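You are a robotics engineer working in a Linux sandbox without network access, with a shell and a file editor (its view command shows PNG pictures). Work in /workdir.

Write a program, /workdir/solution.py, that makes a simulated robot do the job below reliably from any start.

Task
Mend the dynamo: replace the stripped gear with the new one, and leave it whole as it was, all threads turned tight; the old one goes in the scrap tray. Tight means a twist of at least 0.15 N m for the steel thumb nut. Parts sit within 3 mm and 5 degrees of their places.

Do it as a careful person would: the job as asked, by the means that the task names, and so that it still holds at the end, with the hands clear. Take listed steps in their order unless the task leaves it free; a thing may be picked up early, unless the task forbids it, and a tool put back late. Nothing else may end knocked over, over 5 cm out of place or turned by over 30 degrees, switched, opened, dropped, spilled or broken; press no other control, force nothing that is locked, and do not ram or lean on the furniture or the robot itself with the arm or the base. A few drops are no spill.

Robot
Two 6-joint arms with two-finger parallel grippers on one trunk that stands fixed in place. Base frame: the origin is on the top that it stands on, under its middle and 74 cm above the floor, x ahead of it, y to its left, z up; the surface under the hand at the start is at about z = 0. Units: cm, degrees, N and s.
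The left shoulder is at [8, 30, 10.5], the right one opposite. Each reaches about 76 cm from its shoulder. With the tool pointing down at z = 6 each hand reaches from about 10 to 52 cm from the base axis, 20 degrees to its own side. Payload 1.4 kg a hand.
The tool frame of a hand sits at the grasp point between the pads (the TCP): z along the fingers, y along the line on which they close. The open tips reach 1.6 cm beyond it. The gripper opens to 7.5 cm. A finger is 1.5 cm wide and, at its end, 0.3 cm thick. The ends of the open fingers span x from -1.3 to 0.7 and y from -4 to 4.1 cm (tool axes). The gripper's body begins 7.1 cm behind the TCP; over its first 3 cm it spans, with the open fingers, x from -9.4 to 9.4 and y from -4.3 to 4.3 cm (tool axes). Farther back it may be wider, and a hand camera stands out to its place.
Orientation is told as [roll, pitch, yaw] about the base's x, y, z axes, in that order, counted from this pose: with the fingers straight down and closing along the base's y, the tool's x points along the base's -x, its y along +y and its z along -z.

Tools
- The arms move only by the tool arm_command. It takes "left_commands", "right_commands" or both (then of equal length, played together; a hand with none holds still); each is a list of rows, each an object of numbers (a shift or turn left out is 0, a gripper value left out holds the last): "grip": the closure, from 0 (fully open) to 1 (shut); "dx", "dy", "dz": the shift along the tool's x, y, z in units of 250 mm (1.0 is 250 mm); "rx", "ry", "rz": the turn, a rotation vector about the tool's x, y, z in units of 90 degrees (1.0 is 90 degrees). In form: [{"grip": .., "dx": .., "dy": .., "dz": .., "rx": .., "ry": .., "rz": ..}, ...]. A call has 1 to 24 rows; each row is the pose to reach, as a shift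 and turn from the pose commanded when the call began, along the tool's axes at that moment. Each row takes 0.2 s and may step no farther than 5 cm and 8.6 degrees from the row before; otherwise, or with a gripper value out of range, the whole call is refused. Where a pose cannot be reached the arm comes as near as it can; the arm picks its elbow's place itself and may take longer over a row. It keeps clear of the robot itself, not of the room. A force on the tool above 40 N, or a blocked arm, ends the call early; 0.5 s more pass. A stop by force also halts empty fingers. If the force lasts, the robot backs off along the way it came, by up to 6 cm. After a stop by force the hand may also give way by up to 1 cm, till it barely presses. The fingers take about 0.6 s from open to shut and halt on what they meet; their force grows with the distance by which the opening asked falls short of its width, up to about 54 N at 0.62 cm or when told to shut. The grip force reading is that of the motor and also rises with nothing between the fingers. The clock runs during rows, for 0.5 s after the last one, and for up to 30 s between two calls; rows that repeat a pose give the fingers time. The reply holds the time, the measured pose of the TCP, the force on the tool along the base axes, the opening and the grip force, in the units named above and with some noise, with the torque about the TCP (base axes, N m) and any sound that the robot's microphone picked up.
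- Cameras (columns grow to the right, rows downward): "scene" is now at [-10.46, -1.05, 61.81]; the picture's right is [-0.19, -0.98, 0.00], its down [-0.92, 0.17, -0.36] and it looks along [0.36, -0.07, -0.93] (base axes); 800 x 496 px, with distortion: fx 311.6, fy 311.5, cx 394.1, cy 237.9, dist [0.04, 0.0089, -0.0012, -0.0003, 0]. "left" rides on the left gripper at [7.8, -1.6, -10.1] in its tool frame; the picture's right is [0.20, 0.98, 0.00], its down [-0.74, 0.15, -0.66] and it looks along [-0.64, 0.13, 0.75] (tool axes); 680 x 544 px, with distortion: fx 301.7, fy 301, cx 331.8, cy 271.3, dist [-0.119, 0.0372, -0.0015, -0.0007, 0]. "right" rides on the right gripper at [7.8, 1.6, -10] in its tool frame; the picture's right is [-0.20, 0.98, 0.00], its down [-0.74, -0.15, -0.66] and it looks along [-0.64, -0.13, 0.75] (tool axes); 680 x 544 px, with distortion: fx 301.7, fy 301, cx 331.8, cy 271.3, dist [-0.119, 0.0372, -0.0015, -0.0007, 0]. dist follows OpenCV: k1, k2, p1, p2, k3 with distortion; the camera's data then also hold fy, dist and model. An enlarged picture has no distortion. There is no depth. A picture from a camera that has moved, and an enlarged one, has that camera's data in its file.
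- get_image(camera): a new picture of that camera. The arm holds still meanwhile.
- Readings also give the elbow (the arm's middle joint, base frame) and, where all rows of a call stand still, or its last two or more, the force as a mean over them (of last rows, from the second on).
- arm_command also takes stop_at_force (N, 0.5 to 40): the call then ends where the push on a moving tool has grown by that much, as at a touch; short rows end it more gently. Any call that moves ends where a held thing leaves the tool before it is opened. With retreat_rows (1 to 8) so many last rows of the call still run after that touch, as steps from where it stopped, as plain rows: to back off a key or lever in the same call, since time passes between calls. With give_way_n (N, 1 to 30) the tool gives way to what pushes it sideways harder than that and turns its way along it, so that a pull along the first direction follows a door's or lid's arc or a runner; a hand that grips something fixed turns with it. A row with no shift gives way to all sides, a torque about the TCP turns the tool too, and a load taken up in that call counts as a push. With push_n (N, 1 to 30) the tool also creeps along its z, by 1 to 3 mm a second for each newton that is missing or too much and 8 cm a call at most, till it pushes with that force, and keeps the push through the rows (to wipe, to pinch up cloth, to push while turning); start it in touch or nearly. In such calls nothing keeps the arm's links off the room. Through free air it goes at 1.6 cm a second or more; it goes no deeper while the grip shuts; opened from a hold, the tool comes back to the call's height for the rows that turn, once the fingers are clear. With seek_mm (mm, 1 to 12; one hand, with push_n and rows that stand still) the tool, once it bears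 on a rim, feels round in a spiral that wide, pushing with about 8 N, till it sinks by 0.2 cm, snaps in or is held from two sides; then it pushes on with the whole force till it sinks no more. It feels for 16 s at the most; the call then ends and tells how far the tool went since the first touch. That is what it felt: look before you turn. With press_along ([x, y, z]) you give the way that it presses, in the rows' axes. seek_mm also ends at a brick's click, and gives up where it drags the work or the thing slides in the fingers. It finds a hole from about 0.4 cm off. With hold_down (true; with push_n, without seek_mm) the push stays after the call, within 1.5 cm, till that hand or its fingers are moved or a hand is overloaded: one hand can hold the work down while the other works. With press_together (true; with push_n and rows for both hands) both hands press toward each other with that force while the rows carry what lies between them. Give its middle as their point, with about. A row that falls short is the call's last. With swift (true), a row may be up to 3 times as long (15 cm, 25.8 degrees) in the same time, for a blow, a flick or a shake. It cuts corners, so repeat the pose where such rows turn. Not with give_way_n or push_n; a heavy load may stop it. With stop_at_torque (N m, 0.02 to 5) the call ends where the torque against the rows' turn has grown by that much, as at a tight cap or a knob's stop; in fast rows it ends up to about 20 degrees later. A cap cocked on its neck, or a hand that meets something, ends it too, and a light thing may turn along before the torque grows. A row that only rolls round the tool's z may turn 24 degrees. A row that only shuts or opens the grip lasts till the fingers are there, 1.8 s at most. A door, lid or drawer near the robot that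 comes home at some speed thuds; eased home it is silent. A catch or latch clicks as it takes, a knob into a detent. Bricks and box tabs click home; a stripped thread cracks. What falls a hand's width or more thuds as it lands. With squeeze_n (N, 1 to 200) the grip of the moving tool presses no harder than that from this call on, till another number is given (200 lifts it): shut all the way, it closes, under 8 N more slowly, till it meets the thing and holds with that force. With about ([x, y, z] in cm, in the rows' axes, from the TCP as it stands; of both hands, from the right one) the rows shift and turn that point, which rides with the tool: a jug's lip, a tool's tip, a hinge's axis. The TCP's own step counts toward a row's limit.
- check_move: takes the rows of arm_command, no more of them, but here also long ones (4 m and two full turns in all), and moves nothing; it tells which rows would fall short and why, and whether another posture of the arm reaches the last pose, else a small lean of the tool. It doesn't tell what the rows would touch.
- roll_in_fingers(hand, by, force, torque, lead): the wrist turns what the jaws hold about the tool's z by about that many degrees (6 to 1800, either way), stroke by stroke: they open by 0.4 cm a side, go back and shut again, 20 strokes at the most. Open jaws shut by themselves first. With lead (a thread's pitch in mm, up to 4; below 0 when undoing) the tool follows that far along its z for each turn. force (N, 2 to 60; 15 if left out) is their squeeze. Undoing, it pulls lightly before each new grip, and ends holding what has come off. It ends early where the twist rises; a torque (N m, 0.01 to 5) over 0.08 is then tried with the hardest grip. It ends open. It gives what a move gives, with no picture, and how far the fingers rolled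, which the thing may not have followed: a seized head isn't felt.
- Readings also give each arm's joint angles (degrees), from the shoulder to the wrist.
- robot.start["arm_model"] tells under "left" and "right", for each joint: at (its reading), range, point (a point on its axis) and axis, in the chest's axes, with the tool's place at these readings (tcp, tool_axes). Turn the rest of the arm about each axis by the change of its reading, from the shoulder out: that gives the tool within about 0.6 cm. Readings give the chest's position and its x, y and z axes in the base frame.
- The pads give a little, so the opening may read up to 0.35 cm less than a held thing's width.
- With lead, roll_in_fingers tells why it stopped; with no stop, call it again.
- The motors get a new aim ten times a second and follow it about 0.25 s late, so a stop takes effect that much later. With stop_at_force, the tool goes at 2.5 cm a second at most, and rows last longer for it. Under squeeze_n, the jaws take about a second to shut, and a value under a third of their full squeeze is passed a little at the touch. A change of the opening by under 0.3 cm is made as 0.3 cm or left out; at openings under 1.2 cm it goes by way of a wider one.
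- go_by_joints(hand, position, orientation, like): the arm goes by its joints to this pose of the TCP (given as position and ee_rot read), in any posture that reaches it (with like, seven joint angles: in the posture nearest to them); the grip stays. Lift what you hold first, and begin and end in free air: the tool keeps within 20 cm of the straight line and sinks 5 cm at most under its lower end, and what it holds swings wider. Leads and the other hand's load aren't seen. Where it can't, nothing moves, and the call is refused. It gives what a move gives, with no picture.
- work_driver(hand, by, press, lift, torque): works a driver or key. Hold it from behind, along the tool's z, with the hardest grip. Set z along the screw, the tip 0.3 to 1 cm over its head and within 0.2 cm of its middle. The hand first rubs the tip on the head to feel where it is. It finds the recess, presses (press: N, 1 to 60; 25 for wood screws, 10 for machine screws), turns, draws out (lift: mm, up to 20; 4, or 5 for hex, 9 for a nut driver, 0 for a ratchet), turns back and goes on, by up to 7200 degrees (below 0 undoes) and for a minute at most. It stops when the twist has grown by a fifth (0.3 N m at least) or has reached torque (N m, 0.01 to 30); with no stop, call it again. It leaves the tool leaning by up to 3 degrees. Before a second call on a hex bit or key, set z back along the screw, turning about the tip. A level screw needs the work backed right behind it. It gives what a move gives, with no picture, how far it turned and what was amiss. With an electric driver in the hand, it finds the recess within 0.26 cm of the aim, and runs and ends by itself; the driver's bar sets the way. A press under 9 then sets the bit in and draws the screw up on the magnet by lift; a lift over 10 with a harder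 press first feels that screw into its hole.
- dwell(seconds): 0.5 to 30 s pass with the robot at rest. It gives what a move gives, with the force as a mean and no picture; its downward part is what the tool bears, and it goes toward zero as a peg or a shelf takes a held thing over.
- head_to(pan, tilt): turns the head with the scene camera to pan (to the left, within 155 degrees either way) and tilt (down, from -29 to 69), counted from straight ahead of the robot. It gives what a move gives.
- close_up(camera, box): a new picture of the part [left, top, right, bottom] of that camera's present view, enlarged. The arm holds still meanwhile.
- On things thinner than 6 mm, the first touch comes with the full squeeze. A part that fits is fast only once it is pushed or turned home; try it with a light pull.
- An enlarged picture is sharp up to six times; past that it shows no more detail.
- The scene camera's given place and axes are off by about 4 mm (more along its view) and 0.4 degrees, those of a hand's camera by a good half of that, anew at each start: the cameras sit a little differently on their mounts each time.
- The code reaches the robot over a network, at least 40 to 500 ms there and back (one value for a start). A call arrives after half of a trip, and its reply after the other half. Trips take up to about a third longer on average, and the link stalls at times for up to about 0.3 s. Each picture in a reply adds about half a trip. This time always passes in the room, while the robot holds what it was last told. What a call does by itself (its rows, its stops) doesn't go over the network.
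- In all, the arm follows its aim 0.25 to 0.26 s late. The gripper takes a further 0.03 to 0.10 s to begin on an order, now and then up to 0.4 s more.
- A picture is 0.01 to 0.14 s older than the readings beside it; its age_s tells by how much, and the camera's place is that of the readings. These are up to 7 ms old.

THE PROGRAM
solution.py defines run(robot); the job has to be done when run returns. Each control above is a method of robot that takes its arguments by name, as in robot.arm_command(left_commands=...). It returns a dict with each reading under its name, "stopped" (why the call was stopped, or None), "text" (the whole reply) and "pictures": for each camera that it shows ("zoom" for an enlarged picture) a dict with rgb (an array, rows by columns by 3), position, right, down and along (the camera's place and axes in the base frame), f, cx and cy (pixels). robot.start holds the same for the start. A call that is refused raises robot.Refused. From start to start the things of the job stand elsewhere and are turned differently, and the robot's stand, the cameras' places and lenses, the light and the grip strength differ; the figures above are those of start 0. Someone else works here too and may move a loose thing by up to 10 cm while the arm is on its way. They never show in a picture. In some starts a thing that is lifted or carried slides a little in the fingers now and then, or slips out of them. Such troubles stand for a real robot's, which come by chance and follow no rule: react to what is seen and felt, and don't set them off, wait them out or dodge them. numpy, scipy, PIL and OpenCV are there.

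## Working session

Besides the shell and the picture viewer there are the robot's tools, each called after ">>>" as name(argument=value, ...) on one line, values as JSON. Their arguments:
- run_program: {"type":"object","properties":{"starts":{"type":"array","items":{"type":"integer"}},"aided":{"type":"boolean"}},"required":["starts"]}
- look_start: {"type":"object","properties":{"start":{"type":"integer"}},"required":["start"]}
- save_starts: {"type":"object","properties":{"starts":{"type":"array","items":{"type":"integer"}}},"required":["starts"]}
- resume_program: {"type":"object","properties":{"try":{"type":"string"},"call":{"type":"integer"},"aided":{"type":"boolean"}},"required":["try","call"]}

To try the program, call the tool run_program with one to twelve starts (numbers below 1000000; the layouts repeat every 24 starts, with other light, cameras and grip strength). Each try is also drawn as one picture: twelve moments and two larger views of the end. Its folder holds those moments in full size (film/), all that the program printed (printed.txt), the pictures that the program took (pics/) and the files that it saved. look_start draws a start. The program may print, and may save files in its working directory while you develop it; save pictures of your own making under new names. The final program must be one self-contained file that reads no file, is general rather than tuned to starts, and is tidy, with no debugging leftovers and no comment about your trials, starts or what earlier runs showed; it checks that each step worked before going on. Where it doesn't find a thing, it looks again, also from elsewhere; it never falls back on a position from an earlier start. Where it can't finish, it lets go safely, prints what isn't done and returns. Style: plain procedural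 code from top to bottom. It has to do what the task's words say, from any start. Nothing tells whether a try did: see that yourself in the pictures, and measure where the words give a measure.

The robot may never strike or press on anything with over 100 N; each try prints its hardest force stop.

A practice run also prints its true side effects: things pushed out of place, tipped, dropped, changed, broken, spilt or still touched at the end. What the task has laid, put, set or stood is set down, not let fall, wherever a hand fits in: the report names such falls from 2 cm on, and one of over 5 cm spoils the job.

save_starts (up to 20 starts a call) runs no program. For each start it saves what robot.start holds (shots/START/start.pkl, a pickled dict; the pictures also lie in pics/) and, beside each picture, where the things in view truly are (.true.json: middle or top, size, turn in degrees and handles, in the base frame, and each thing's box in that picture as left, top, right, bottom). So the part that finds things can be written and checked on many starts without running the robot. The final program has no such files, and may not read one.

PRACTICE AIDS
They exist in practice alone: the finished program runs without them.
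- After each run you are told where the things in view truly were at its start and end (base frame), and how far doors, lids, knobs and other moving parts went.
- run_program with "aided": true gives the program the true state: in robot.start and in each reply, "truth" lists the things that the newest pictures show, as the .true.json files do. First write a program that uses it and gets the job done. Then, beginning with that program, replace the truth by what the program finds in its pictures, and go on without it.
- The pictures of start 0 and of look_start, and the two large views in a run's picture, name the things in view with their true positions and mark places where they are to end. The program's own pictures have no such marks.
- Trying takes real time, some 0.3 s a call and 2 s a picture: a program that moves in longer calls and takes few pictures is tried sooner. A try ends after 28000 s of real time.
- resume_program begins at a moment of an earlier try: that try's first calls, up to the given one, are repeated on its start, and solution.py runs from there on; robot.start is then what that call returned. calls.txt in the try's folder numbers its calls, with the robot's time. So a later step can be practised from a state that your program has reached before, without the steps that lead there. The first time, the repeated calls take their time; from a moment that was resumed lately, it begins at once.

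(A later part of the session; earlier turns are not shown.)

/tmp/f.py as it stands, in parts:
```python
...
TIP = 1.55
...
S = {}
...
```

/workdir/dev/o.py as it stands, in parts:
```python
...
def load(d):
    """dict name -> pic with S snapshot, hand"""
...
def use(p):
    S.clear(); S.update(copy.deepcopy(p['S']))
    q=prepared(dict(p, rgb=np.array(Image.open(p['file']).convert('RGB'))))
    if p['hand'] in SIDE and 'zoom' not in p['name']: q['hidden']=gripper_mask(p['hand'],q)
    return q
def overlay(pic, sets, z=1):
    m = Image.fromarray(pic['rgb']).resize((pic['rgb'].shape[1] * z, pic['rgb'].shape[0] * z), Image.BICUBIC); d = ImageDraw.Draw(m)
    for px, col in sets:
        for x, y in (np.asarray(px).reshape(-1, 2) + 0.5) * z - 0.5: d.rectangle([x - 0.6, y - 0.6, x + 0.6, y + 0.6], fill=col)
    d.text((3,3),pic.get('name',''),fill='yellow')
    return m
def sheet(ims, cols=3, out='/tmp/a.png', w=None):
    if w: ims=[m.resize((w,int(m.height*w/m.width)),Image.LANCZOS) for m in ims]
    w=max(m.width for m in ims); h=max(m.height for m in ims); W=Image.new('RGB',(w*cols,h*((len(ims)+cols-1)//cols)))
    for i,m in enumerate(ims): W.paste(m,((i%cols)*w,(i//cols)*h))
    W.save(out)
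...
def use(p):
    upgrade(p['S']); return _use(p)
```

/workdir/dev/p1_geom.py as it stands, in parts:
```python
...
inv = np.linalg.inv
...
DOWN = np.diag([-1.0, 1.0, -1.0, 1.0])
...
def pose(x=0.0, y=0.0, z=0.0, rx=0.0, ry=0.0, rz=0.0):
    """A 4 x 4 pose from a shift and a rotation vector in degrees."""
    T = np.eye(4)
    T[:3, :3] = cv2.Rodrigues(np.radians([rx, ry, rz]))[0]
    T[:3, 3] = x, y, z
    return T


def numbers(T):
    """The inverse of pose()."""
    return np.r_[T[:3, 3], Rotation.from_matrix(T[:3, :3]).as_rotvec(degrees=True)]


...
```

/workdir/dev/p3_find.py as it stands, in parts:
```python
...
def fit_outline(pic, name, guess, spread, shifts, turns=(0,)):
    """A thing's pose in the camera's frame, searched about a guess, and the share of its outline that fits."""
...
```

View /tmp/a.png

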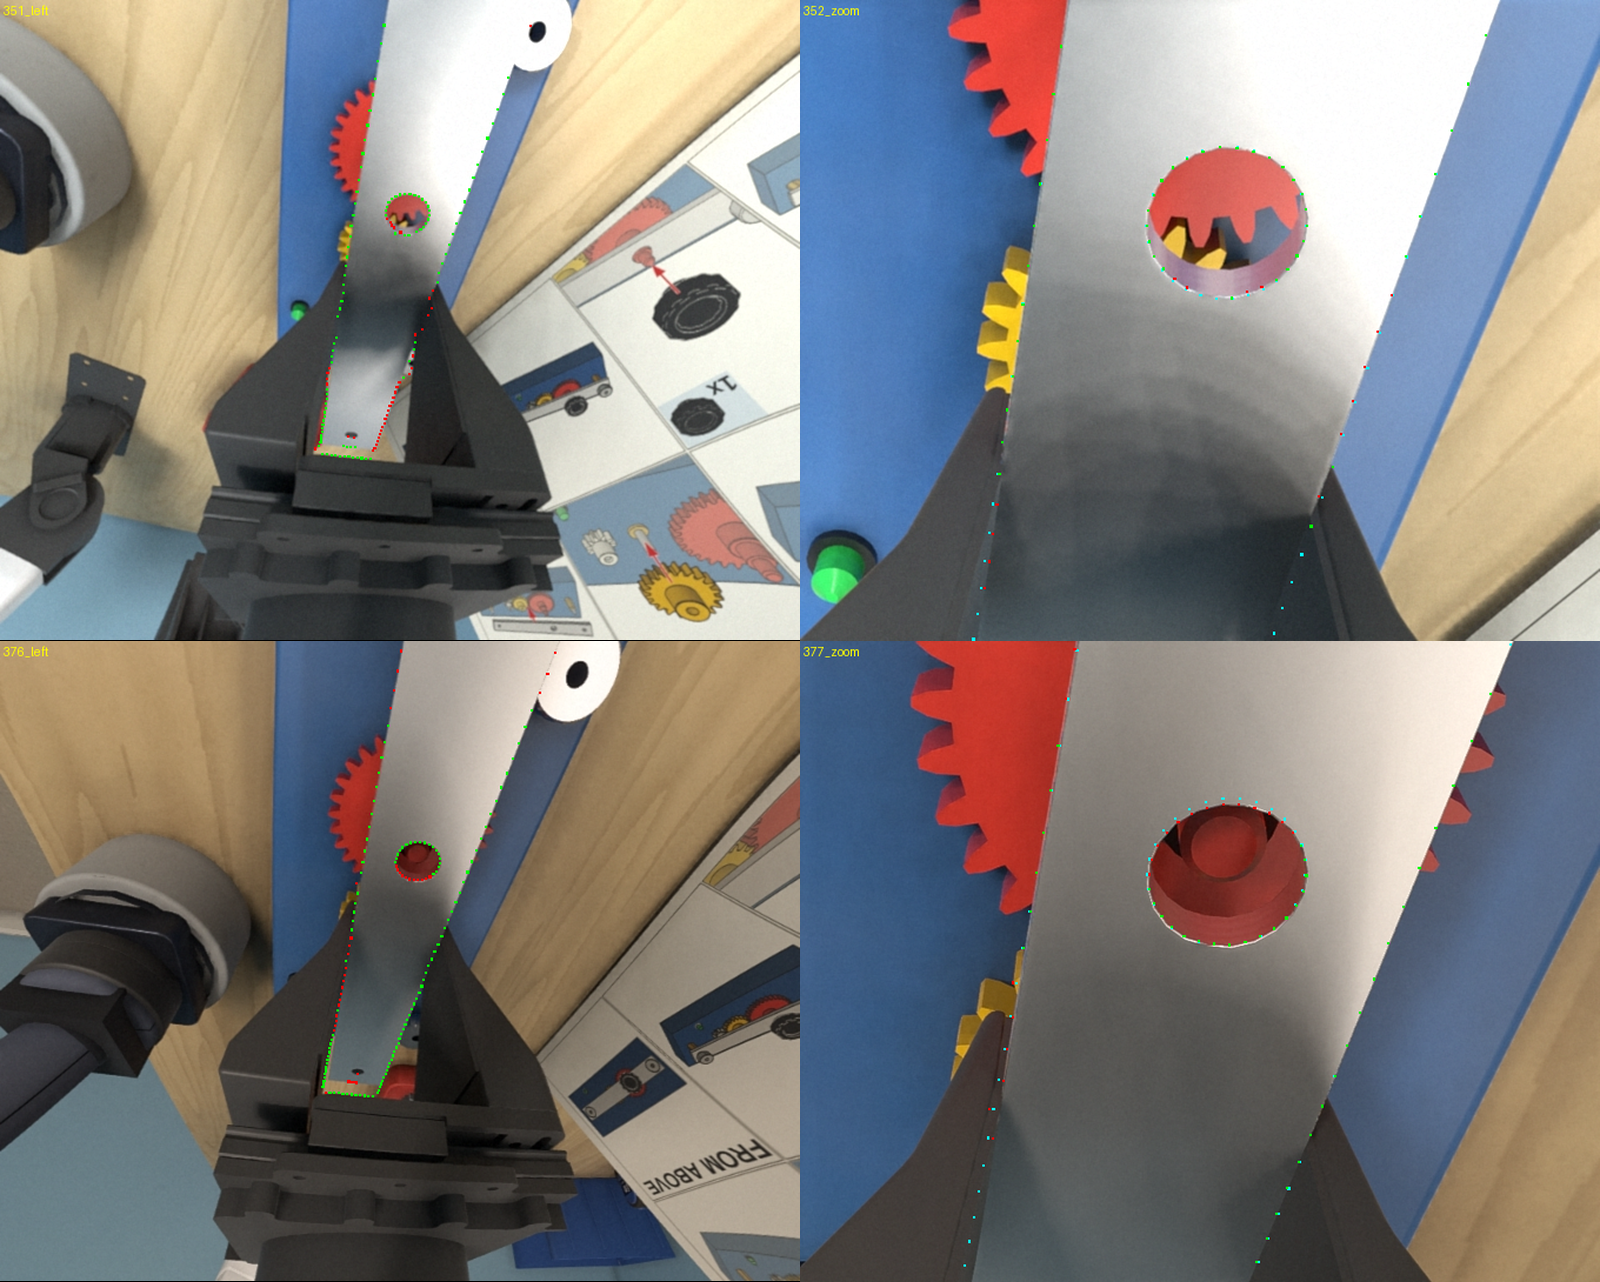

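```bash
cd /workdir/dev; cat > t51.py <<'EOF'
exec(open('o.py').read())
import sys
DBG={}
ims=[]
for d,calls in eval(sys.argv[1]):
    P={p['call']:p for p in load(d).values()}
    for c in calls:
        pic=use(P[c-1]); camera=S['mount']['left']; print(d,c); best=None
        for pitch in (-6,-4,-2,0,2,4,6):
            expected=DOWN@pose(0,0.06,-TIP+0.9,ry=pitch)
            found,fit=fit_outline(pic,'bar',inv(camera)@expected,(0.5,0.15,0.3,0.5,3,0.7),(np.arange(-0.7, 0.71, 0.05),[0],np.arange(-1.2, 0.46, 0.15)))
            print('  ',pitch,round(fit,2),numbers(DOWN @ camera @ found @ pose(z=TIP -0.9)).round(2))
            if best is None or fit>best[0]: best=fit,dict(DBG)
        ims.append(overlay(pic,[(best[1]['at'],'cyan'),(best[1]['good'],'lime'),(best[1]['bad'],'red')],2).crop((400,300,1000,900)))
sheet(ims,3)
EOF
python3 t51.py "[('046_start28',(310,336)),('046_start67',(305,334,383)),('046_start24',(284,))]"
```

```text
046_start28 310
   -6 0.57 [-0.    0.04  0.41 -0.15 -5.48  0.16]
   -4 0.57 [-0.01  0.04  0.38 -0.12 -4.41  0.15]
   -2 0.67 [-0.01  0.04  0.19 -0.05 -0.75  0.08]
   0 0.84 [-0.    0.04  0.02 -0.11  1.59  0.06]
   2 0.84 [-0.    0.04  0.02 -0.11  1.59  0.06]
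   4 0.57 [-0.01  0.03 -0.15 -0.05  3.98  0.04]
   6 0.59 [ 0.76  0.05  0.49 -0.01  5.83  0.01]
046_start28 336
   -6 0.57 [-0.03  0.04  0.33 -0.06 -5.95  0.08]
   -4 0.84 [-0.02  0.03  0.01 -0.05 -0.67 -0.  ]
   -2 0.84 [-0.02  0.03  0.01 -0.05 -0.67 -0.  ]
   0 0.84 [-0.02  0.03  0.01 -0.06 -0.66 -0.  ]
   2 0.87 [-0.02  0.03 -0.   -0.08 -0.53  0.02]
   4 0.61 [-0.02  0.03 -0.25  0.    3.2  -0.02]
   6 0.58 [-0.03  0.03 -0.4  -0.07  5.59 -0.09]
046_start67 305
   -6 0.55 [ 0.18  0.03  0.2  -0.04 -5.18 -0.38]
   -4 0.6 [ 0.16  0.03  0.18 -0.15 -3.88 -0.43]
   -2 0.9 [ 0.11  0.03  0.15 -0.17  0.3  -0.42]
   0 0.9 [ 0.11  0.03  0.15 -0.18  0.3  -0.42]
   2 0.97 [ 0.1   0.05  0.07 -0.02  1.75 -0.03]
   4 0.97 [ 0.1   0.05  0.07 -0.03  1.75 -0.03]
   6 0.59 [ 0.05  0.04 -0.07  0.05  5.67 -0.05]
046_start67 334
   -6 0.45 [ 0.57  0.03 -0.16 -0.05 -5.25 -0.27]
   -4 0.5 [ 0.04  0.02  0.54  0.03 -3.76 -0.19]
   -2 0.52 [ 0.37  0.03 -0.18 -0.17 -0.71 -0.2 ]
   0 0.69 [ 0.07  0.01  0.29 -0.16  0.85 -0.33]
   2 0.88 [0.06 0.04 0.15 0.07 4.03 0.04]
   4 0.91 [0.07 0.04 0.15 0.04 4.04 0.05]
   6 0.89 [ 0.1   0.04  0.14 -0.02  4.1   0.06]
046_start67 383
   -6 0.52 [ 0.2   0.02  0.16 -0.05 -4.59 -0.2 ]
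   -4 0.59 [ 0.03  0.02  0.5   0.03 -3.23 -0.14]
   -2 0.85 [ 0.07  0.03  0.18 -0.24  0.26 -0.07]
   0 0.85 [ 0.07  0.03  0.18 -0.25  0.26 -0.07]
   2 0.78 [ 0.28  0.04  0.13 -0.05  0.72  0.04]
   4 0.75 [0.28 0.04 0.08 0.01 1.58 0.08]
   6 0.53 [ 0.03  0.04 -0.04  0.06  4.89  0.08]
046_start24 284
   -6 0.46 [ 0.17  0.04 -0.1  -0.04 -5.55  0.02]
   -4 0.58 [-0.09  0.05  0.4   0.   -3.57  0.15]
   -2 0.72 [-0.08  0.04  0.2  -0.1  -0.51 -0.06]
   0 0.88 [-0.08  0.06  0.14 -0.1   0.24  0.18]
   2 0.87 [-0.08  0.06  0.14 -0.1   0.24  0.18]
   4 0.53 [-0.09  0.06 -0.06  0.05  3.88  0.25]
   6 0.57 [-0.09  0.06  0.01  0.03  2.66  0.2 ]
```

View /tmp/a.png

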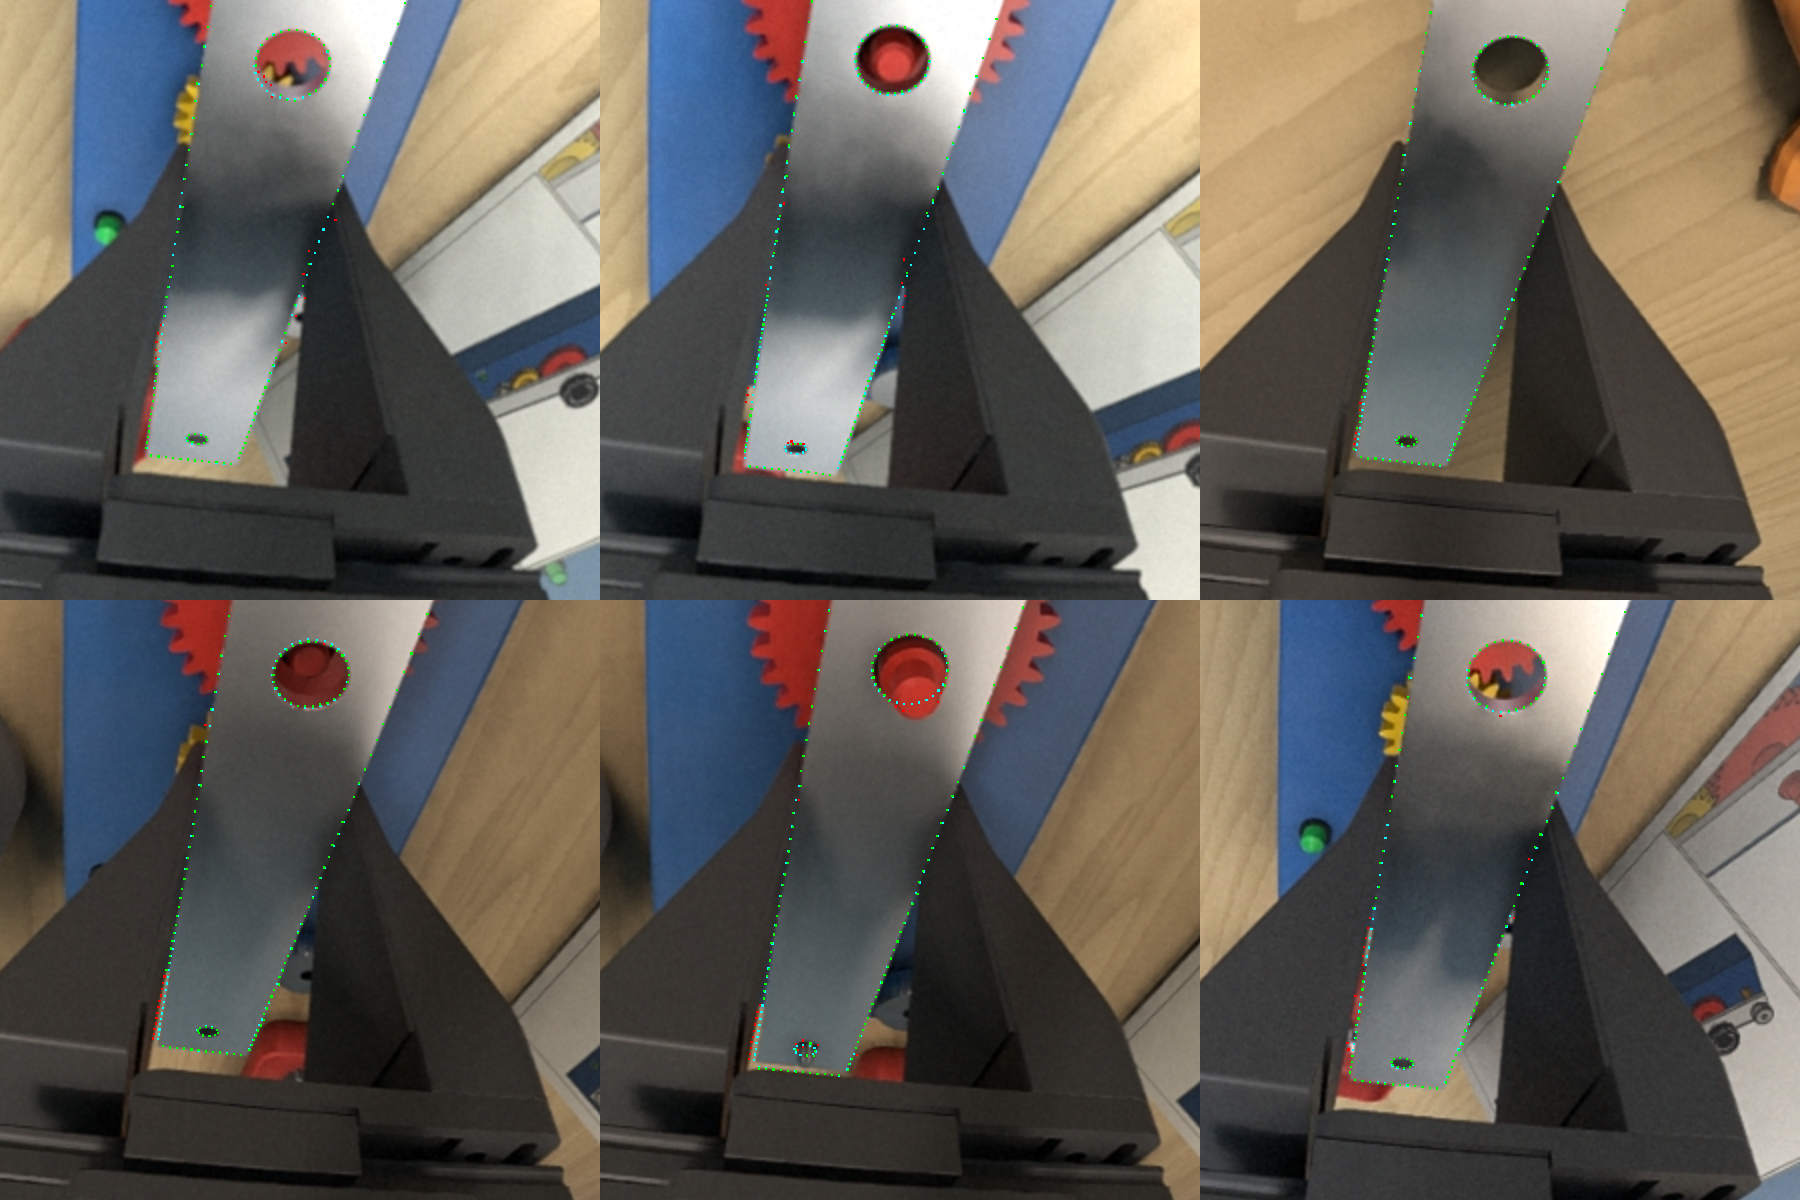

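```bash
cd /workdir/dev; ls; wc -l p*.py; cat p3_find.py
```

```text
d1.py
dev.py
ds.py
e1.py
e10.py
e11.py
e12.py
e13.py
e14.py
e15.py
e16.py
e17.py
e18.py
e2.py
e3.py
e4.py
e5.py
e6.py
e7.py
e8.py
e9.py
final.py
full.py
inj.py
kin.py
lg.py
lib0.py
mk.sh
mont.py
names.py
o.py
off.py
old
p1_geom.py
p2_arm.py
p3_find.py
p3_more.py
p4_handle.py
p5_job.py
r1.py
r2.py
r3.py
r4.py
rs.sh
t1.py
t10.py
t11.py
t12.py
t13.py
t14.py
t15.py
t16.py
t17.py
t2.py
t20.py
t21.py
t22.py
t23.py
t24.py
t25.py
t26.py
t27.py
t28.py
t29.py
t3.py
t30.py
t31.py
t32.py
t33.py
t34.py
t35.py
t36.py
t37.py
t38.py
t39.py
t4.py
t40.py
t41.py
t42.py
t43.py
t44.py
t45.py
t46.py
t47.py
t48.py
t49.py
t5.py
t50.py
t51.py
t6.py
t7.py
t8.py
t9.py
tmp.py
tr.sh
vis0.py
  228 p1_geom.py
  303 p2_arm.py
  293 p3_find.py
  152 p3_more.py
  516 p4_handle.py
  369 p5_job.py
 1861 total


# ---------------------------------------------------------------- finding things

def plan_view(pic, camera, z, low, high, step):
    """The picture as seen from above on the level z: its grid of places, their colours and which are in view."""
    x, y = np.meshgrid(np.arange(low[0], high[0], step), np.arange(low[1], high[1], step), indexing='ij')
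    grid = np.stack([x, y, np.full_like(x, z)], -1)
    local = carry(inv(camera), grid)
    pixels = project(pic, local)
    seen = within(pic, pixels, 2) & (local[..., 2] > 0.55 * np.linalg.norm(local, axis=-1))
    return grid, sample(pic['soft'], pixels), seen & (sample(pic['hidden'], pixels) < 0.5)


def contrast(a, b):
    return (a - b) / (a + b + 20)


def is_blue(colour):
    return contrast(colour[..., 2], colour[..., 0]) > 0.14


def is_red(colour):
    return (contrast(colour[..., 0], colour[..., 1]) > 0.27) & (contrast(colour[..., 1], colour[..., 2]) < 0.15)


def is_yellow(colour):
    return (contrast(colour[..., 1], colour[..., 2]) > 0.32) & (contrast(colour[..., 0], colour[..., 1]) < 0.2)


def is_plain(colour):
    """Neither wood nor any strong colour."""
    warmth = contrast(colour[..., 0], colour[..., 2])
    strength = contrast(colour.max(-1), colour.min(-1))
    wood = warmth[(warmth > 0.07) & (strength < 0.36)]
    return (warmth < 0.5 * (np.median(wood) if wood.size > 100 else 0.15)) & (strength < 0.17)


def is_bare(colour):
    """Of the table's own colour."""
    hue = np.stack([contrast(colour[..., 0], colour[..., 2]), contrast(colour[..., 0], colour[..., 1])], -1)
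    wood = hue[(hue[..., 0] > 0.07) & (hue[..., 0] < 0.36)]
    usual = np.median(wood, 0) if len(wood) else np.ones(2)
    return (hue[..., 0] > 0.5 * usual[0]) & (hue[..., 0] < usual[0] + 0.17) & (np.abs(hue[..., 1] - usual[1]) < 0.06)


def best_places(grid, values, size, pattern, yaws, count=1, bias=0.0):
    """The poses at which a pattern of weights fits a plan view best, each with its score."""
    step = grid[1, 0, 0] - grid[0, 0, 0]
    u, v = np.meshgrid(*[np.arange(-round(size / step), round(size / step) + 1) * step] * 2, indexing='ij')
    scores = np.array([cv2.filter2D(values.astype(np.float32), -1, pattern(c * u + s * v, c * v - s * u).astype(np.float32),
                                    borderType=cv2.BORDER_CONSTANT)
                       for c, s in zip(np.cos(np.radians(yaws)), np.sin(np.radians(yaws)))])
    best, found = scores.max(0) + bias, []
    for _ in range(count):
        i = np.unravel_index(best.argmax(), best.shape)
        found.append((best[i], pose(*grid[i][:2], rz=yaws[scores[(slice(None),) + i].argmax()])))
        best[np.linalg.norm(grid - grid[i], axis=-1) < 2] = -1
    return found


def share(mask):
    return mask / mask.sum()


def case_pattern(u, v):
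    beyond = np.maximum(np.abs(u) - 12.25, np.abs(v) - 5.5)
    return share((beyond < 0) & (beyond > -1.5)) - 0.7 * share((beyond > 0.3) & (beyond < 2.5))


def spot_dynamo(pic, camera):
    """The dynamo's x, y and heading from anywhere in a picture, or None."""
    grid, colour, seen = plan_view(pic, camera, CASE_HIGH[2], (-5, -30), (45, 40), 0.2)
    score, rough = best_places(grid, is_blue(colour) & seen, 17, case_pattern, np.arange(-180, 0, 2))[0]
    if score < 0.35:
        return None
    guess = inv(camera) @ rough
    x, _, count = fit_case(pic, guess, prior_about(guess, [1.5, 1.5, 0.1, 0.1, 0.1, 4]), (20, 10, 6, 3, 3))
    found = camera @ pose(*x) @ guess
    return np.r_[found[:2, 3], heading(found)] if count > 40 else None


def place_dynamo(found):
    S['state'][-3:] = found
    S['cover'][-3:], S['cover'][:, -3:] = 0, 0
    loosen_dynamo(0.7, 1.0)


def find_dynamo(pic):
    """Find the dynamo with the scene camera, turning the head where this picture does not show it."""
    for pan, tilt in ((0, 69), (30, 65), (-30, 65), (0, 50), (0, 69)):
        found = spot_dynamo(pic, camera_pose(pic))
        trace('SCENE', found)
        if found is not None:
            return place_dynamo(found)
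        S['read'] = S['robot'].head_to(pan=pan, tilt=tilt)
        pic = picture('scene')
    raise Trouble('the dynamo is not to be found')


def look(hand):
    """Take a picture with the hand's camera and bring what is known of the dynamo's place up to date."""
    pic = picture(hand)
    if sight_case(hand, pic):
        return pic
    for shift, turn, share in ((0.3, 1.5, 0.0), (1.5, 6.0, 0.0), (0.0, 0.0, 0.7)):
        loosen_dynamo(shift, turn)
        loosen_arm(hand, share)
        if sight_case(hand, pic, 8.0):
            return pic
    found = spot_dynamo(pic, hand_camera(hand))
    trace('RESPOT', found)
    if found is not None:
        place_dynamo(found)
        if sight_case(hand, pic, 8.0):
            return pic
    find_dynamo(picture('scene'))
    return pic


def case_raised(hand, u):
    """How far the case stands above its place on the table at u; infinite where it is not seen."""
    pic = picture(hand)
    guess = inv(hand_camera(hand)) @ dynamo()
    x, _, count = fit_case(pic, guess, prior_about(guess @ pose(-u), [0.1, 0.1, 0.15, 0.5, 2.0, 0.5]), (25, 15, 8, 4, 3))
    trace('raised', count, carry(inv(guess) @ pose(*x) @ guess, [u, 0, 0]).round(2))
    return carry(inv(guess) @ pose(*x) @ guess, [u, 0, 0])[2] if count > 30 else np.inf


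def disc_pattern(radius, rim):
    return lambda u, v: share(np.hypot(u, v) < radius) - share(np.abs(np.hypot(u, v) - radius - rim) < rim / 2)


OUTLINES = {
    'nut': shape((circle(1.205, points=80), 1.45, 1.45), (circle(0.335), 1.45, 1.45)),
    'knob': shape((cogs(12, 2.2, 2.345, 10, 2, 144), 1.12, 2.17)),
    'new gear': shape((cogs(20, 1.77, 2.19, 6.2, 1.8, 240), 0, 0.6), (circle(0.325), 1.8, 1.8)),
    'bar': shape((line((-11, -1.6), (11, -1.6), 60), 0.5, 0.5), (line((11, 1.6), (-11, 1.6), 60), 0.5, 0.5),
                 (line((11.5, -1.4), (11.5, 1.4), 12), 0.5, 0.5), (line((-11.5, 1.4), (-11.5, -1.4), 12), 0.5, 0.5),
                 (circle(0.68, -3.5, 30), 0.5, 0.5), (circle(0.35, -10, 10), 0.5, 0.5), (circle(0.35, 10, 10), 0.5, 0.5))}


def edge_strength(pic, walls, T, shifts):
    """How much of an outline lies on edges of the picture, for a pose moved by each of many shifts along its own axes."""
    points, outward, along = wall_outline(walls, inv(T)[:3, 3])
    normal = edge_normals(pic, T, points, outward, along)[1]
    at = project(pic, carry(T, points + shifts[:, None]))
    span = normal * max(1.5, 0.045 * pic['f'] / T[2, 3])
    change = np.linalg.norm(sample(pic['tone'], at + span) - sample(pic['tone'], at - span), axis=-1)
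    return (np.minimum(change, 0.6) * within(pic, at)).mean(1)


def fit_outline(pic, name, guess, spread, shifts, turns=(0,)):
    """A thing's pose in the camera's frame, searched about a guess, and the share of its outline that fits."""
    walls = OUTLINES[name]
    shifts = np.stack(np.meshgrid(*shifts), -1).reshape(-1, 3)
    scores = [edge_strength(pic, walls, guess @ pose(rz=turn), carry(pose(rz=-turn), shifts)) for turn in turns]
    i, j = np.unravel_index(np.argmax(scores), np.shape(scores))
    guess = guess @ pose(rz=turns[i])
    x = numbers(guess @ pose(*carry(pose(rz=-turns[i]), shifts[j])) @ inv(guess))
    prior = prior_about(guess @ pose(rz=-turns[i]), spread)
    for reach in np.maximum(np.array([0.12, 0.06, 0.04]) * pic['f'] / guess[2, 3], 2.5):
        T = pose(*x) @ guess
        points, outward, along = wall_outline(walls, inv(T)[:3, 3])
        at, normal = edge_normals(pic, T, points, outward, along)
        offset, fall = find_steps(pic['tone'], at, normal, reach)
        seen = at + normal * sharpen_steps(pic, at, normal, offset)[:, None]
        use = within(pic, seen) & (fall > 0.1)
        x, error, _ = robust_fit(lambda x: np.sum((project(pic, carry(pose(*x) @ guess, points)) - seen) * normal, 1)[use],
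                                 x, reach / 3, prior)
    if 'DBG' in globals(): DBG.update(at=project(pic, carry(pose(*x) @ guess, points)), good=seen[use][np.abs(error) < reach / 2], bad=seen[use][np.abs(error) >= reach / 2])
    return pose(*x) @ guess, np.sum(np.abs(error) < reach / 2) / max(within(pic, at).sum(), 1)


def bar_pattern(u, v):
    beyond = np.maximum(np.abs(u) - 11.5, np.abs(v) - 1.6)
    return share(beyond < 0) - share((beyond > 0.4) & (beyond < 1.4))


# For each loose part: the level of its widest face and of the fingertips above its foot, its width in the grip,
# the grip's force, the angle after which it looks the same, and its pattern in a plan view.
PARTS = {
    'knob': dict(level=1.7, tips=0.65, width=4.42, force=40, period=30, size=4.5, pattern=disc_pattern(2.1, 1.3)),
    'nut': dict(level=1.45, tips=0.4, width=2.44, force=25, period=0, size=2.5, pattern=disc_pattern(1.1, 0.7)),
    'bar': dict(level=0.5, tips=-0.9, width=3.15, force=45, period=180, size=13.5, pattern=bar_pattern),
    'new gear': dict(level=0.6, tips=0.85, width=1.75, force=30, period=18, size=4, pattern=disc_pattern(1.9, 1.0)),
    'old gear': dict(level=0.6, tips=0.85, width=1.75, force=30, period=18, size=4, pattern=disc_pattern(1.8, 1.0))}
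OUTLINES['old gear'] = OUTLINES['new gear']
NEAR = np.arange(-0.42, 0.43, 0.06)


def turns_of(name):
    period = PARTS[name]['period']
    return np.arange(-period / 2, period / 2, 3) if 0 < period < 90 else (0,)


def on_case(point):
    u, v, _ = carry(inv(dynamo()), point)
    return abs(u) < CASE_HIGH[0] and abs(v) < CASE_HIGH[1]


def colour_of(name):
    return is_yellow if name == 'new gear' else is_plain


def patches(hand, pic, name, near, radius):
    """Places within a radius of a pose that have a part's colour and size, each as a score and a pose."""
    part, found = PARTS[name], []
    reach, yaws = np.full(2, radius + part['size']), np.arange(-90, 90, 2) if name == 'bar' else [0]
    floors = [pose(*near[:2, 3], z, rz=heading(near)) for z in (0.3 if 'gear' in name else 0.0, CASE_HIGH[2])]
    for floor in floors + [near] * int(lean_of(near) > 3):
        grid, colour, seen = plan_view(pic, inv(floor) @ hand_camera(hand), part['level'], -reach, reach,
                                       max(0.1, reach[0] / 130))
        for score, T in best_places(grid, colour_of(name)(colour) & seen, part['size'], part['pattern'], yaws, 5):
            away, T = np.linalg.norm(T[:2, 3]), floor @ T
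            if score > 0.3 and away < radius and on_case(T[:3, 3]) == (T[2, 3] > 3):
                found.append((score - 0.02 * away, T))
    return found


def spot(hand, pic, name, near):
    """The pose of a part that stands upright at or about a place, from a hand's picture, or None."""
    camera = hand_camera(hand)
    places = sorted([(0.6, near)] + patches(hand, pic, name, near, 15), key=lambda patch: -patch[0])
    fits = (fit_outline(pic, name, inv(camera) @ T, (0.4, 0.4, 0.02, 0.2, 0.2, 4), (NEAR, NEAR, [0]), turns_of(name))
            for _, T in places)
    for found, fit in sorted(fits, key=lambda fit: -fit[1]) if name == 'bar' else fits:
        trace('spot', name, len(places), round(fit, 2), numbers(near).round(2), numbers(camera @ found).round(2))
        if fit > (0.45 if name == 'old gear' else 0.55):
            return camera @ found
    return None


def spot_closely(hand, name, near, levels):
    """The same from a close-up, for a part that is close below the hand."""
    if name == 'bar':
        pic = picture(hand)
    else:
        pic = enlarged(hand, carry(inv(true_pose(hand)) @ near, [0, 0, PARTS[name]['level']]), 2 * PARTS[name]['size'])
    camera = hand_camera(hand)
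    found, fit = fit_outline(pic, name, inv(camera) @ near, (0.4, 0.4, 0.2, 1, 1, 2), (NEAR * 1.5, NEAR * 1.5, levels),
                             turns_of(name))
    trace('closely', name, round(fit, 2), numbers(camera @ found).round(2))
    return camera @ found if fit > 0.5 else None


def spot_tray(pic, camera):
    """The middle of the red tray, or None."""
    grid, colour, seen = plan_view(pic, camera, 1.2, (0, -45), (45, 15), 0.3)
    score, found = best_places(grid, is_red(colour) & seen, 11, disc_pattern(5.5, 2.5), [0])[0]
    trace('tray', round(score, 2), found[:2, 3])
    return found[:2, 3] if score > 0.42 else None


def tooth_phase(pic, camera, middle, radius, count, values):
    """The angle at which a wheel has a tooth, from a ring of its picture through the teeth."""
    places = circle(radius, points=count * 12)[0]
    ring = sample(values, project(pic, carry(inv(camera), np.c_[places, np.zeros(len(places))] + middle)))
    wave = np.mean(ring * np.exp(1j * count * np.arctan2(places[:, 1], places[:, 0])))
    return np.degrees(np.angle(wave)) / count


def in_hand(hand, name, expected=None):
    """The pose of the held part in the tool frame, or None where it is not seen there."""
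    if expected is None:
        expected = DOWN @ pose(z=-TIP - PARTS[name]['tips'])
    along, up = np.arange(-0.7, 0.71, 0.05), np.arange(-0.9, 0.46, 0.15)
    if name == 'bar':
        pic = picture(hand)
        camera = S['mount'][hand]
        found, fit = fit_outline(pic, name, inv(camera) @ expected, (0.5, 0.15, 0.3, 0.5, 3, 0.7),
                                 (along, [-0.1, 0, 0.1], up))
        expected, spread, shifts, turns = camera @ found, (0.5, 0.02, 0.04, 0.2, 0.2, 0.1), (along / 2, [0], [0]), (0,)
        pic = enlarged(hand, carry(expected, [-2.5, 0, 0.5]), 7)
    else:
        fit, spread, shifts, turns = 1, (0.4, 0.15, 0.3, 0.5, 2, 4), (along, [-0.1, 0, 0.1], up), turns_of(name)
        pic = enlarged(hand, carry(expected, [0, 0, PARTS[name]['level']]), 4.6 if name == 'nut' else 7)
    camera = S['mount'][hand]
    found, close_fit = fit_outline(pic, name, inv(camera) @ expected, spread, shifts, turns)
    trace('in hand', name, round(fit, 2), round(close_fit, 2), numbers(DOWN @ camera @ found @ pose(z=TIP + PARTS[name]['tips'])).round(2))
    return camera @ found if min(fit, close_fit) > 0.45 else None


def level_on_axis(hand, name, home):
    """The level of a part's foot where it is on its stud, pin or shaft, or None where it is not there."""
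    pic = picture(hand) if name == 'bar' else enlarged(
        hand, carry(inv(true_pose(hand)) @ dynamo() @ home, [0, 0, PARTS[name]['level']]), 2.4 * PARTS[name]['size'])
    case = inv(hand_camera(hand)) @ dynamo()
    found, fit = fit_outline(pic, name, case @ home, (0.03, 0.03, 0.5, 0.3, 0.3, 0.3 if name == 'bar' else 4),
                             ([0], [0], np.arange(-0.3, 1.0, 0.05)), turns_of(name))
    x, y, z = (inv(home) @ inv(case) @ found)[:3, 3]
    trace('on axis', name, round(fit, 2), numbers(inv(home) @ inv(case) @ found).round(2))
    return home[2, 3] + z if fit > 0.5 and np.hypot(x, y) < 0.25 else None
```

```bash
cd /workdir/dev; cat t50.py; echo ------; cat t51.py; echo -----; cat mk.sh; cat final.py
```

```text
exec(open('o.py').read())
import sys
DBG={}
ims=[]
for d,calls in eval(sys.argv[1]):
    P={p['call']:p for p in load(d).values()}
    for c in calls:
        seq=[P[c-1],P[c]]
        def picture(h): return use(seq[0])
        def enlarged(h,pt,w):
            ims.append(overlay(use(seq[0]),[(DBG['good'],'lime'),(DBG['bad'],'red')])); return use(seq[1])
        use(seq[0]); in_hand('left','bar')
        ims.append(overlay(use(seq[1]),[(DBG['at'],'cyan'),(DBG['good'],'lime'),(DBG['bad'],'red')]))
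sheet(ims,2,w=800)
------
exec(open('o.py').read())
import sys
DBG={}
ims=[]
for d,calls in eval(sys.argv[1]):
    P={p['call']:p for p in load(d).values()}
    for c in calls:
        pic=use(P[c-1]); camera=S['mount']['left']; print(d,c); best=None
        for pitch in (-6,-4,-2,0,2,4,6):
            expected=DOWN@pose(0,0.06,-TIP+0.9,ry=pitch)
            found,fit=fit_outline(pic,'bar',inv(camera)@expected,(0.5,0.15,0.3,0.5,3,0.7),(np.arange(-0.7, 0.71, 0.05),[0],np.arange(-1.2, 0.46, 0.15)))
            print('  ',pitch,round(fit,2),numbers(DOWN @ camera @ found @ pose(z=TIP -0.9)).round(2))
            if best is None or fit>best[0]: best=fit,dict(DBG)
        ims.append(overlay(pic,[(best[1]['at'],'cyan'),(best[1]['good'],'lime'),(best[1]['bad'],'red')],2).crop((400,300,1000,900)))
sheet(ims,3)
-----
#!/bin/bash
cd /workdir/dev; cat p[0-9]_*.py dev.py "$@" > ../solution.py; python3 -c "import ast;ast.parse(open('../solution.py').read())"
"""Builds ../solution.py from the parts, without the tracing."""
import ast, glob, sys
src = ''.join(open(f).read() for f in sorted(glob.glob('p[0-9]_*.py')))
lines = src.split('\n'); drop = set()
def is_trace(n):
    if isinstance(n, ast.Expr) and isinstance(n.value, ast.Call) and getattr(n.value.func, 'id', '') in ('trace', 'show', 'odd', 'keep'): return True
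    return isinstance(n, ast.If) and not n.orelse and (all(map(is_trace, n.body)) or 'DBG' in ast.unparse(n.test))
for n in ast.walk(ast.parse(src)):
    if isinstance(n, ast.stmt) and is_trace(n): drop |= set(range(n.lineno - 1, n.end_lineno))
out = '\n'.join(l for i, l in enumerate(lines) if i not in drop)
tree = ast.parse(out)
open(sys.argv[1] if len(sys.argv) > 1 else '../solution.py', 'w').write(out)
top = set()
for n in tree.body:
    if isinstance(n, (ast.FunctionDef, ast.ClassDef)): top.add(n.name)
    elif isinstance(n, ast.Assign): top |= {m.id for t in n.targets for m in ast.walk(t) if isinstance(m, ast.Name) and isinstance(m.ctx, ast.Store)}
    elif isinstance(n, (ast.Import, ast.ImportFrom)): top |= {(a.asname or a.name) for a in n.names}
used = {m.id for m in ast.walk(tree) if isinstance(m, ast.Name) and isinstance(m.ctx, ast.Load)}
print('unused top', sorted(top - used))
import builtins
for f in tree.body:
    if isinstance(f, ast.FunctionDef):
        st = {m.id for m in ast.walk(f) if isinstance(m, ast.Name) and isinstance(m.ctx, ast.Store)} | {a.arg for m in ast.walk(f) if isinstance(m, ast.arguments) for a in m.args + m.posonlyargs + [x for x in (m.vararg, m.kwarg) if x]}
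        st |= {m.name for m in ast.walk(f) if isinstance(m, (ast.FunctionDef, ast.ExceptHandler)) and m is not f and m.name}
        ld = {m.id for m in ast.walk(f) if isinstance(m, ast.Name) and isinstance(m.ctx, ast.Load)}
        if st - ld - {'_'}: print('unused in', f.name, st - ld - {'_'})
        if ld - st - top - set(dir(builtins)): print('UNDEFINED in', f.name, ld - st - top - set(dir(builtins)))
print(len(out.split('\n')), 'lines; longest', max(map(len, out.split('\n'))), '; over 130:', [i + 1 for i, l in enumerate(out.split('\n')) if len(l) > 130])
```

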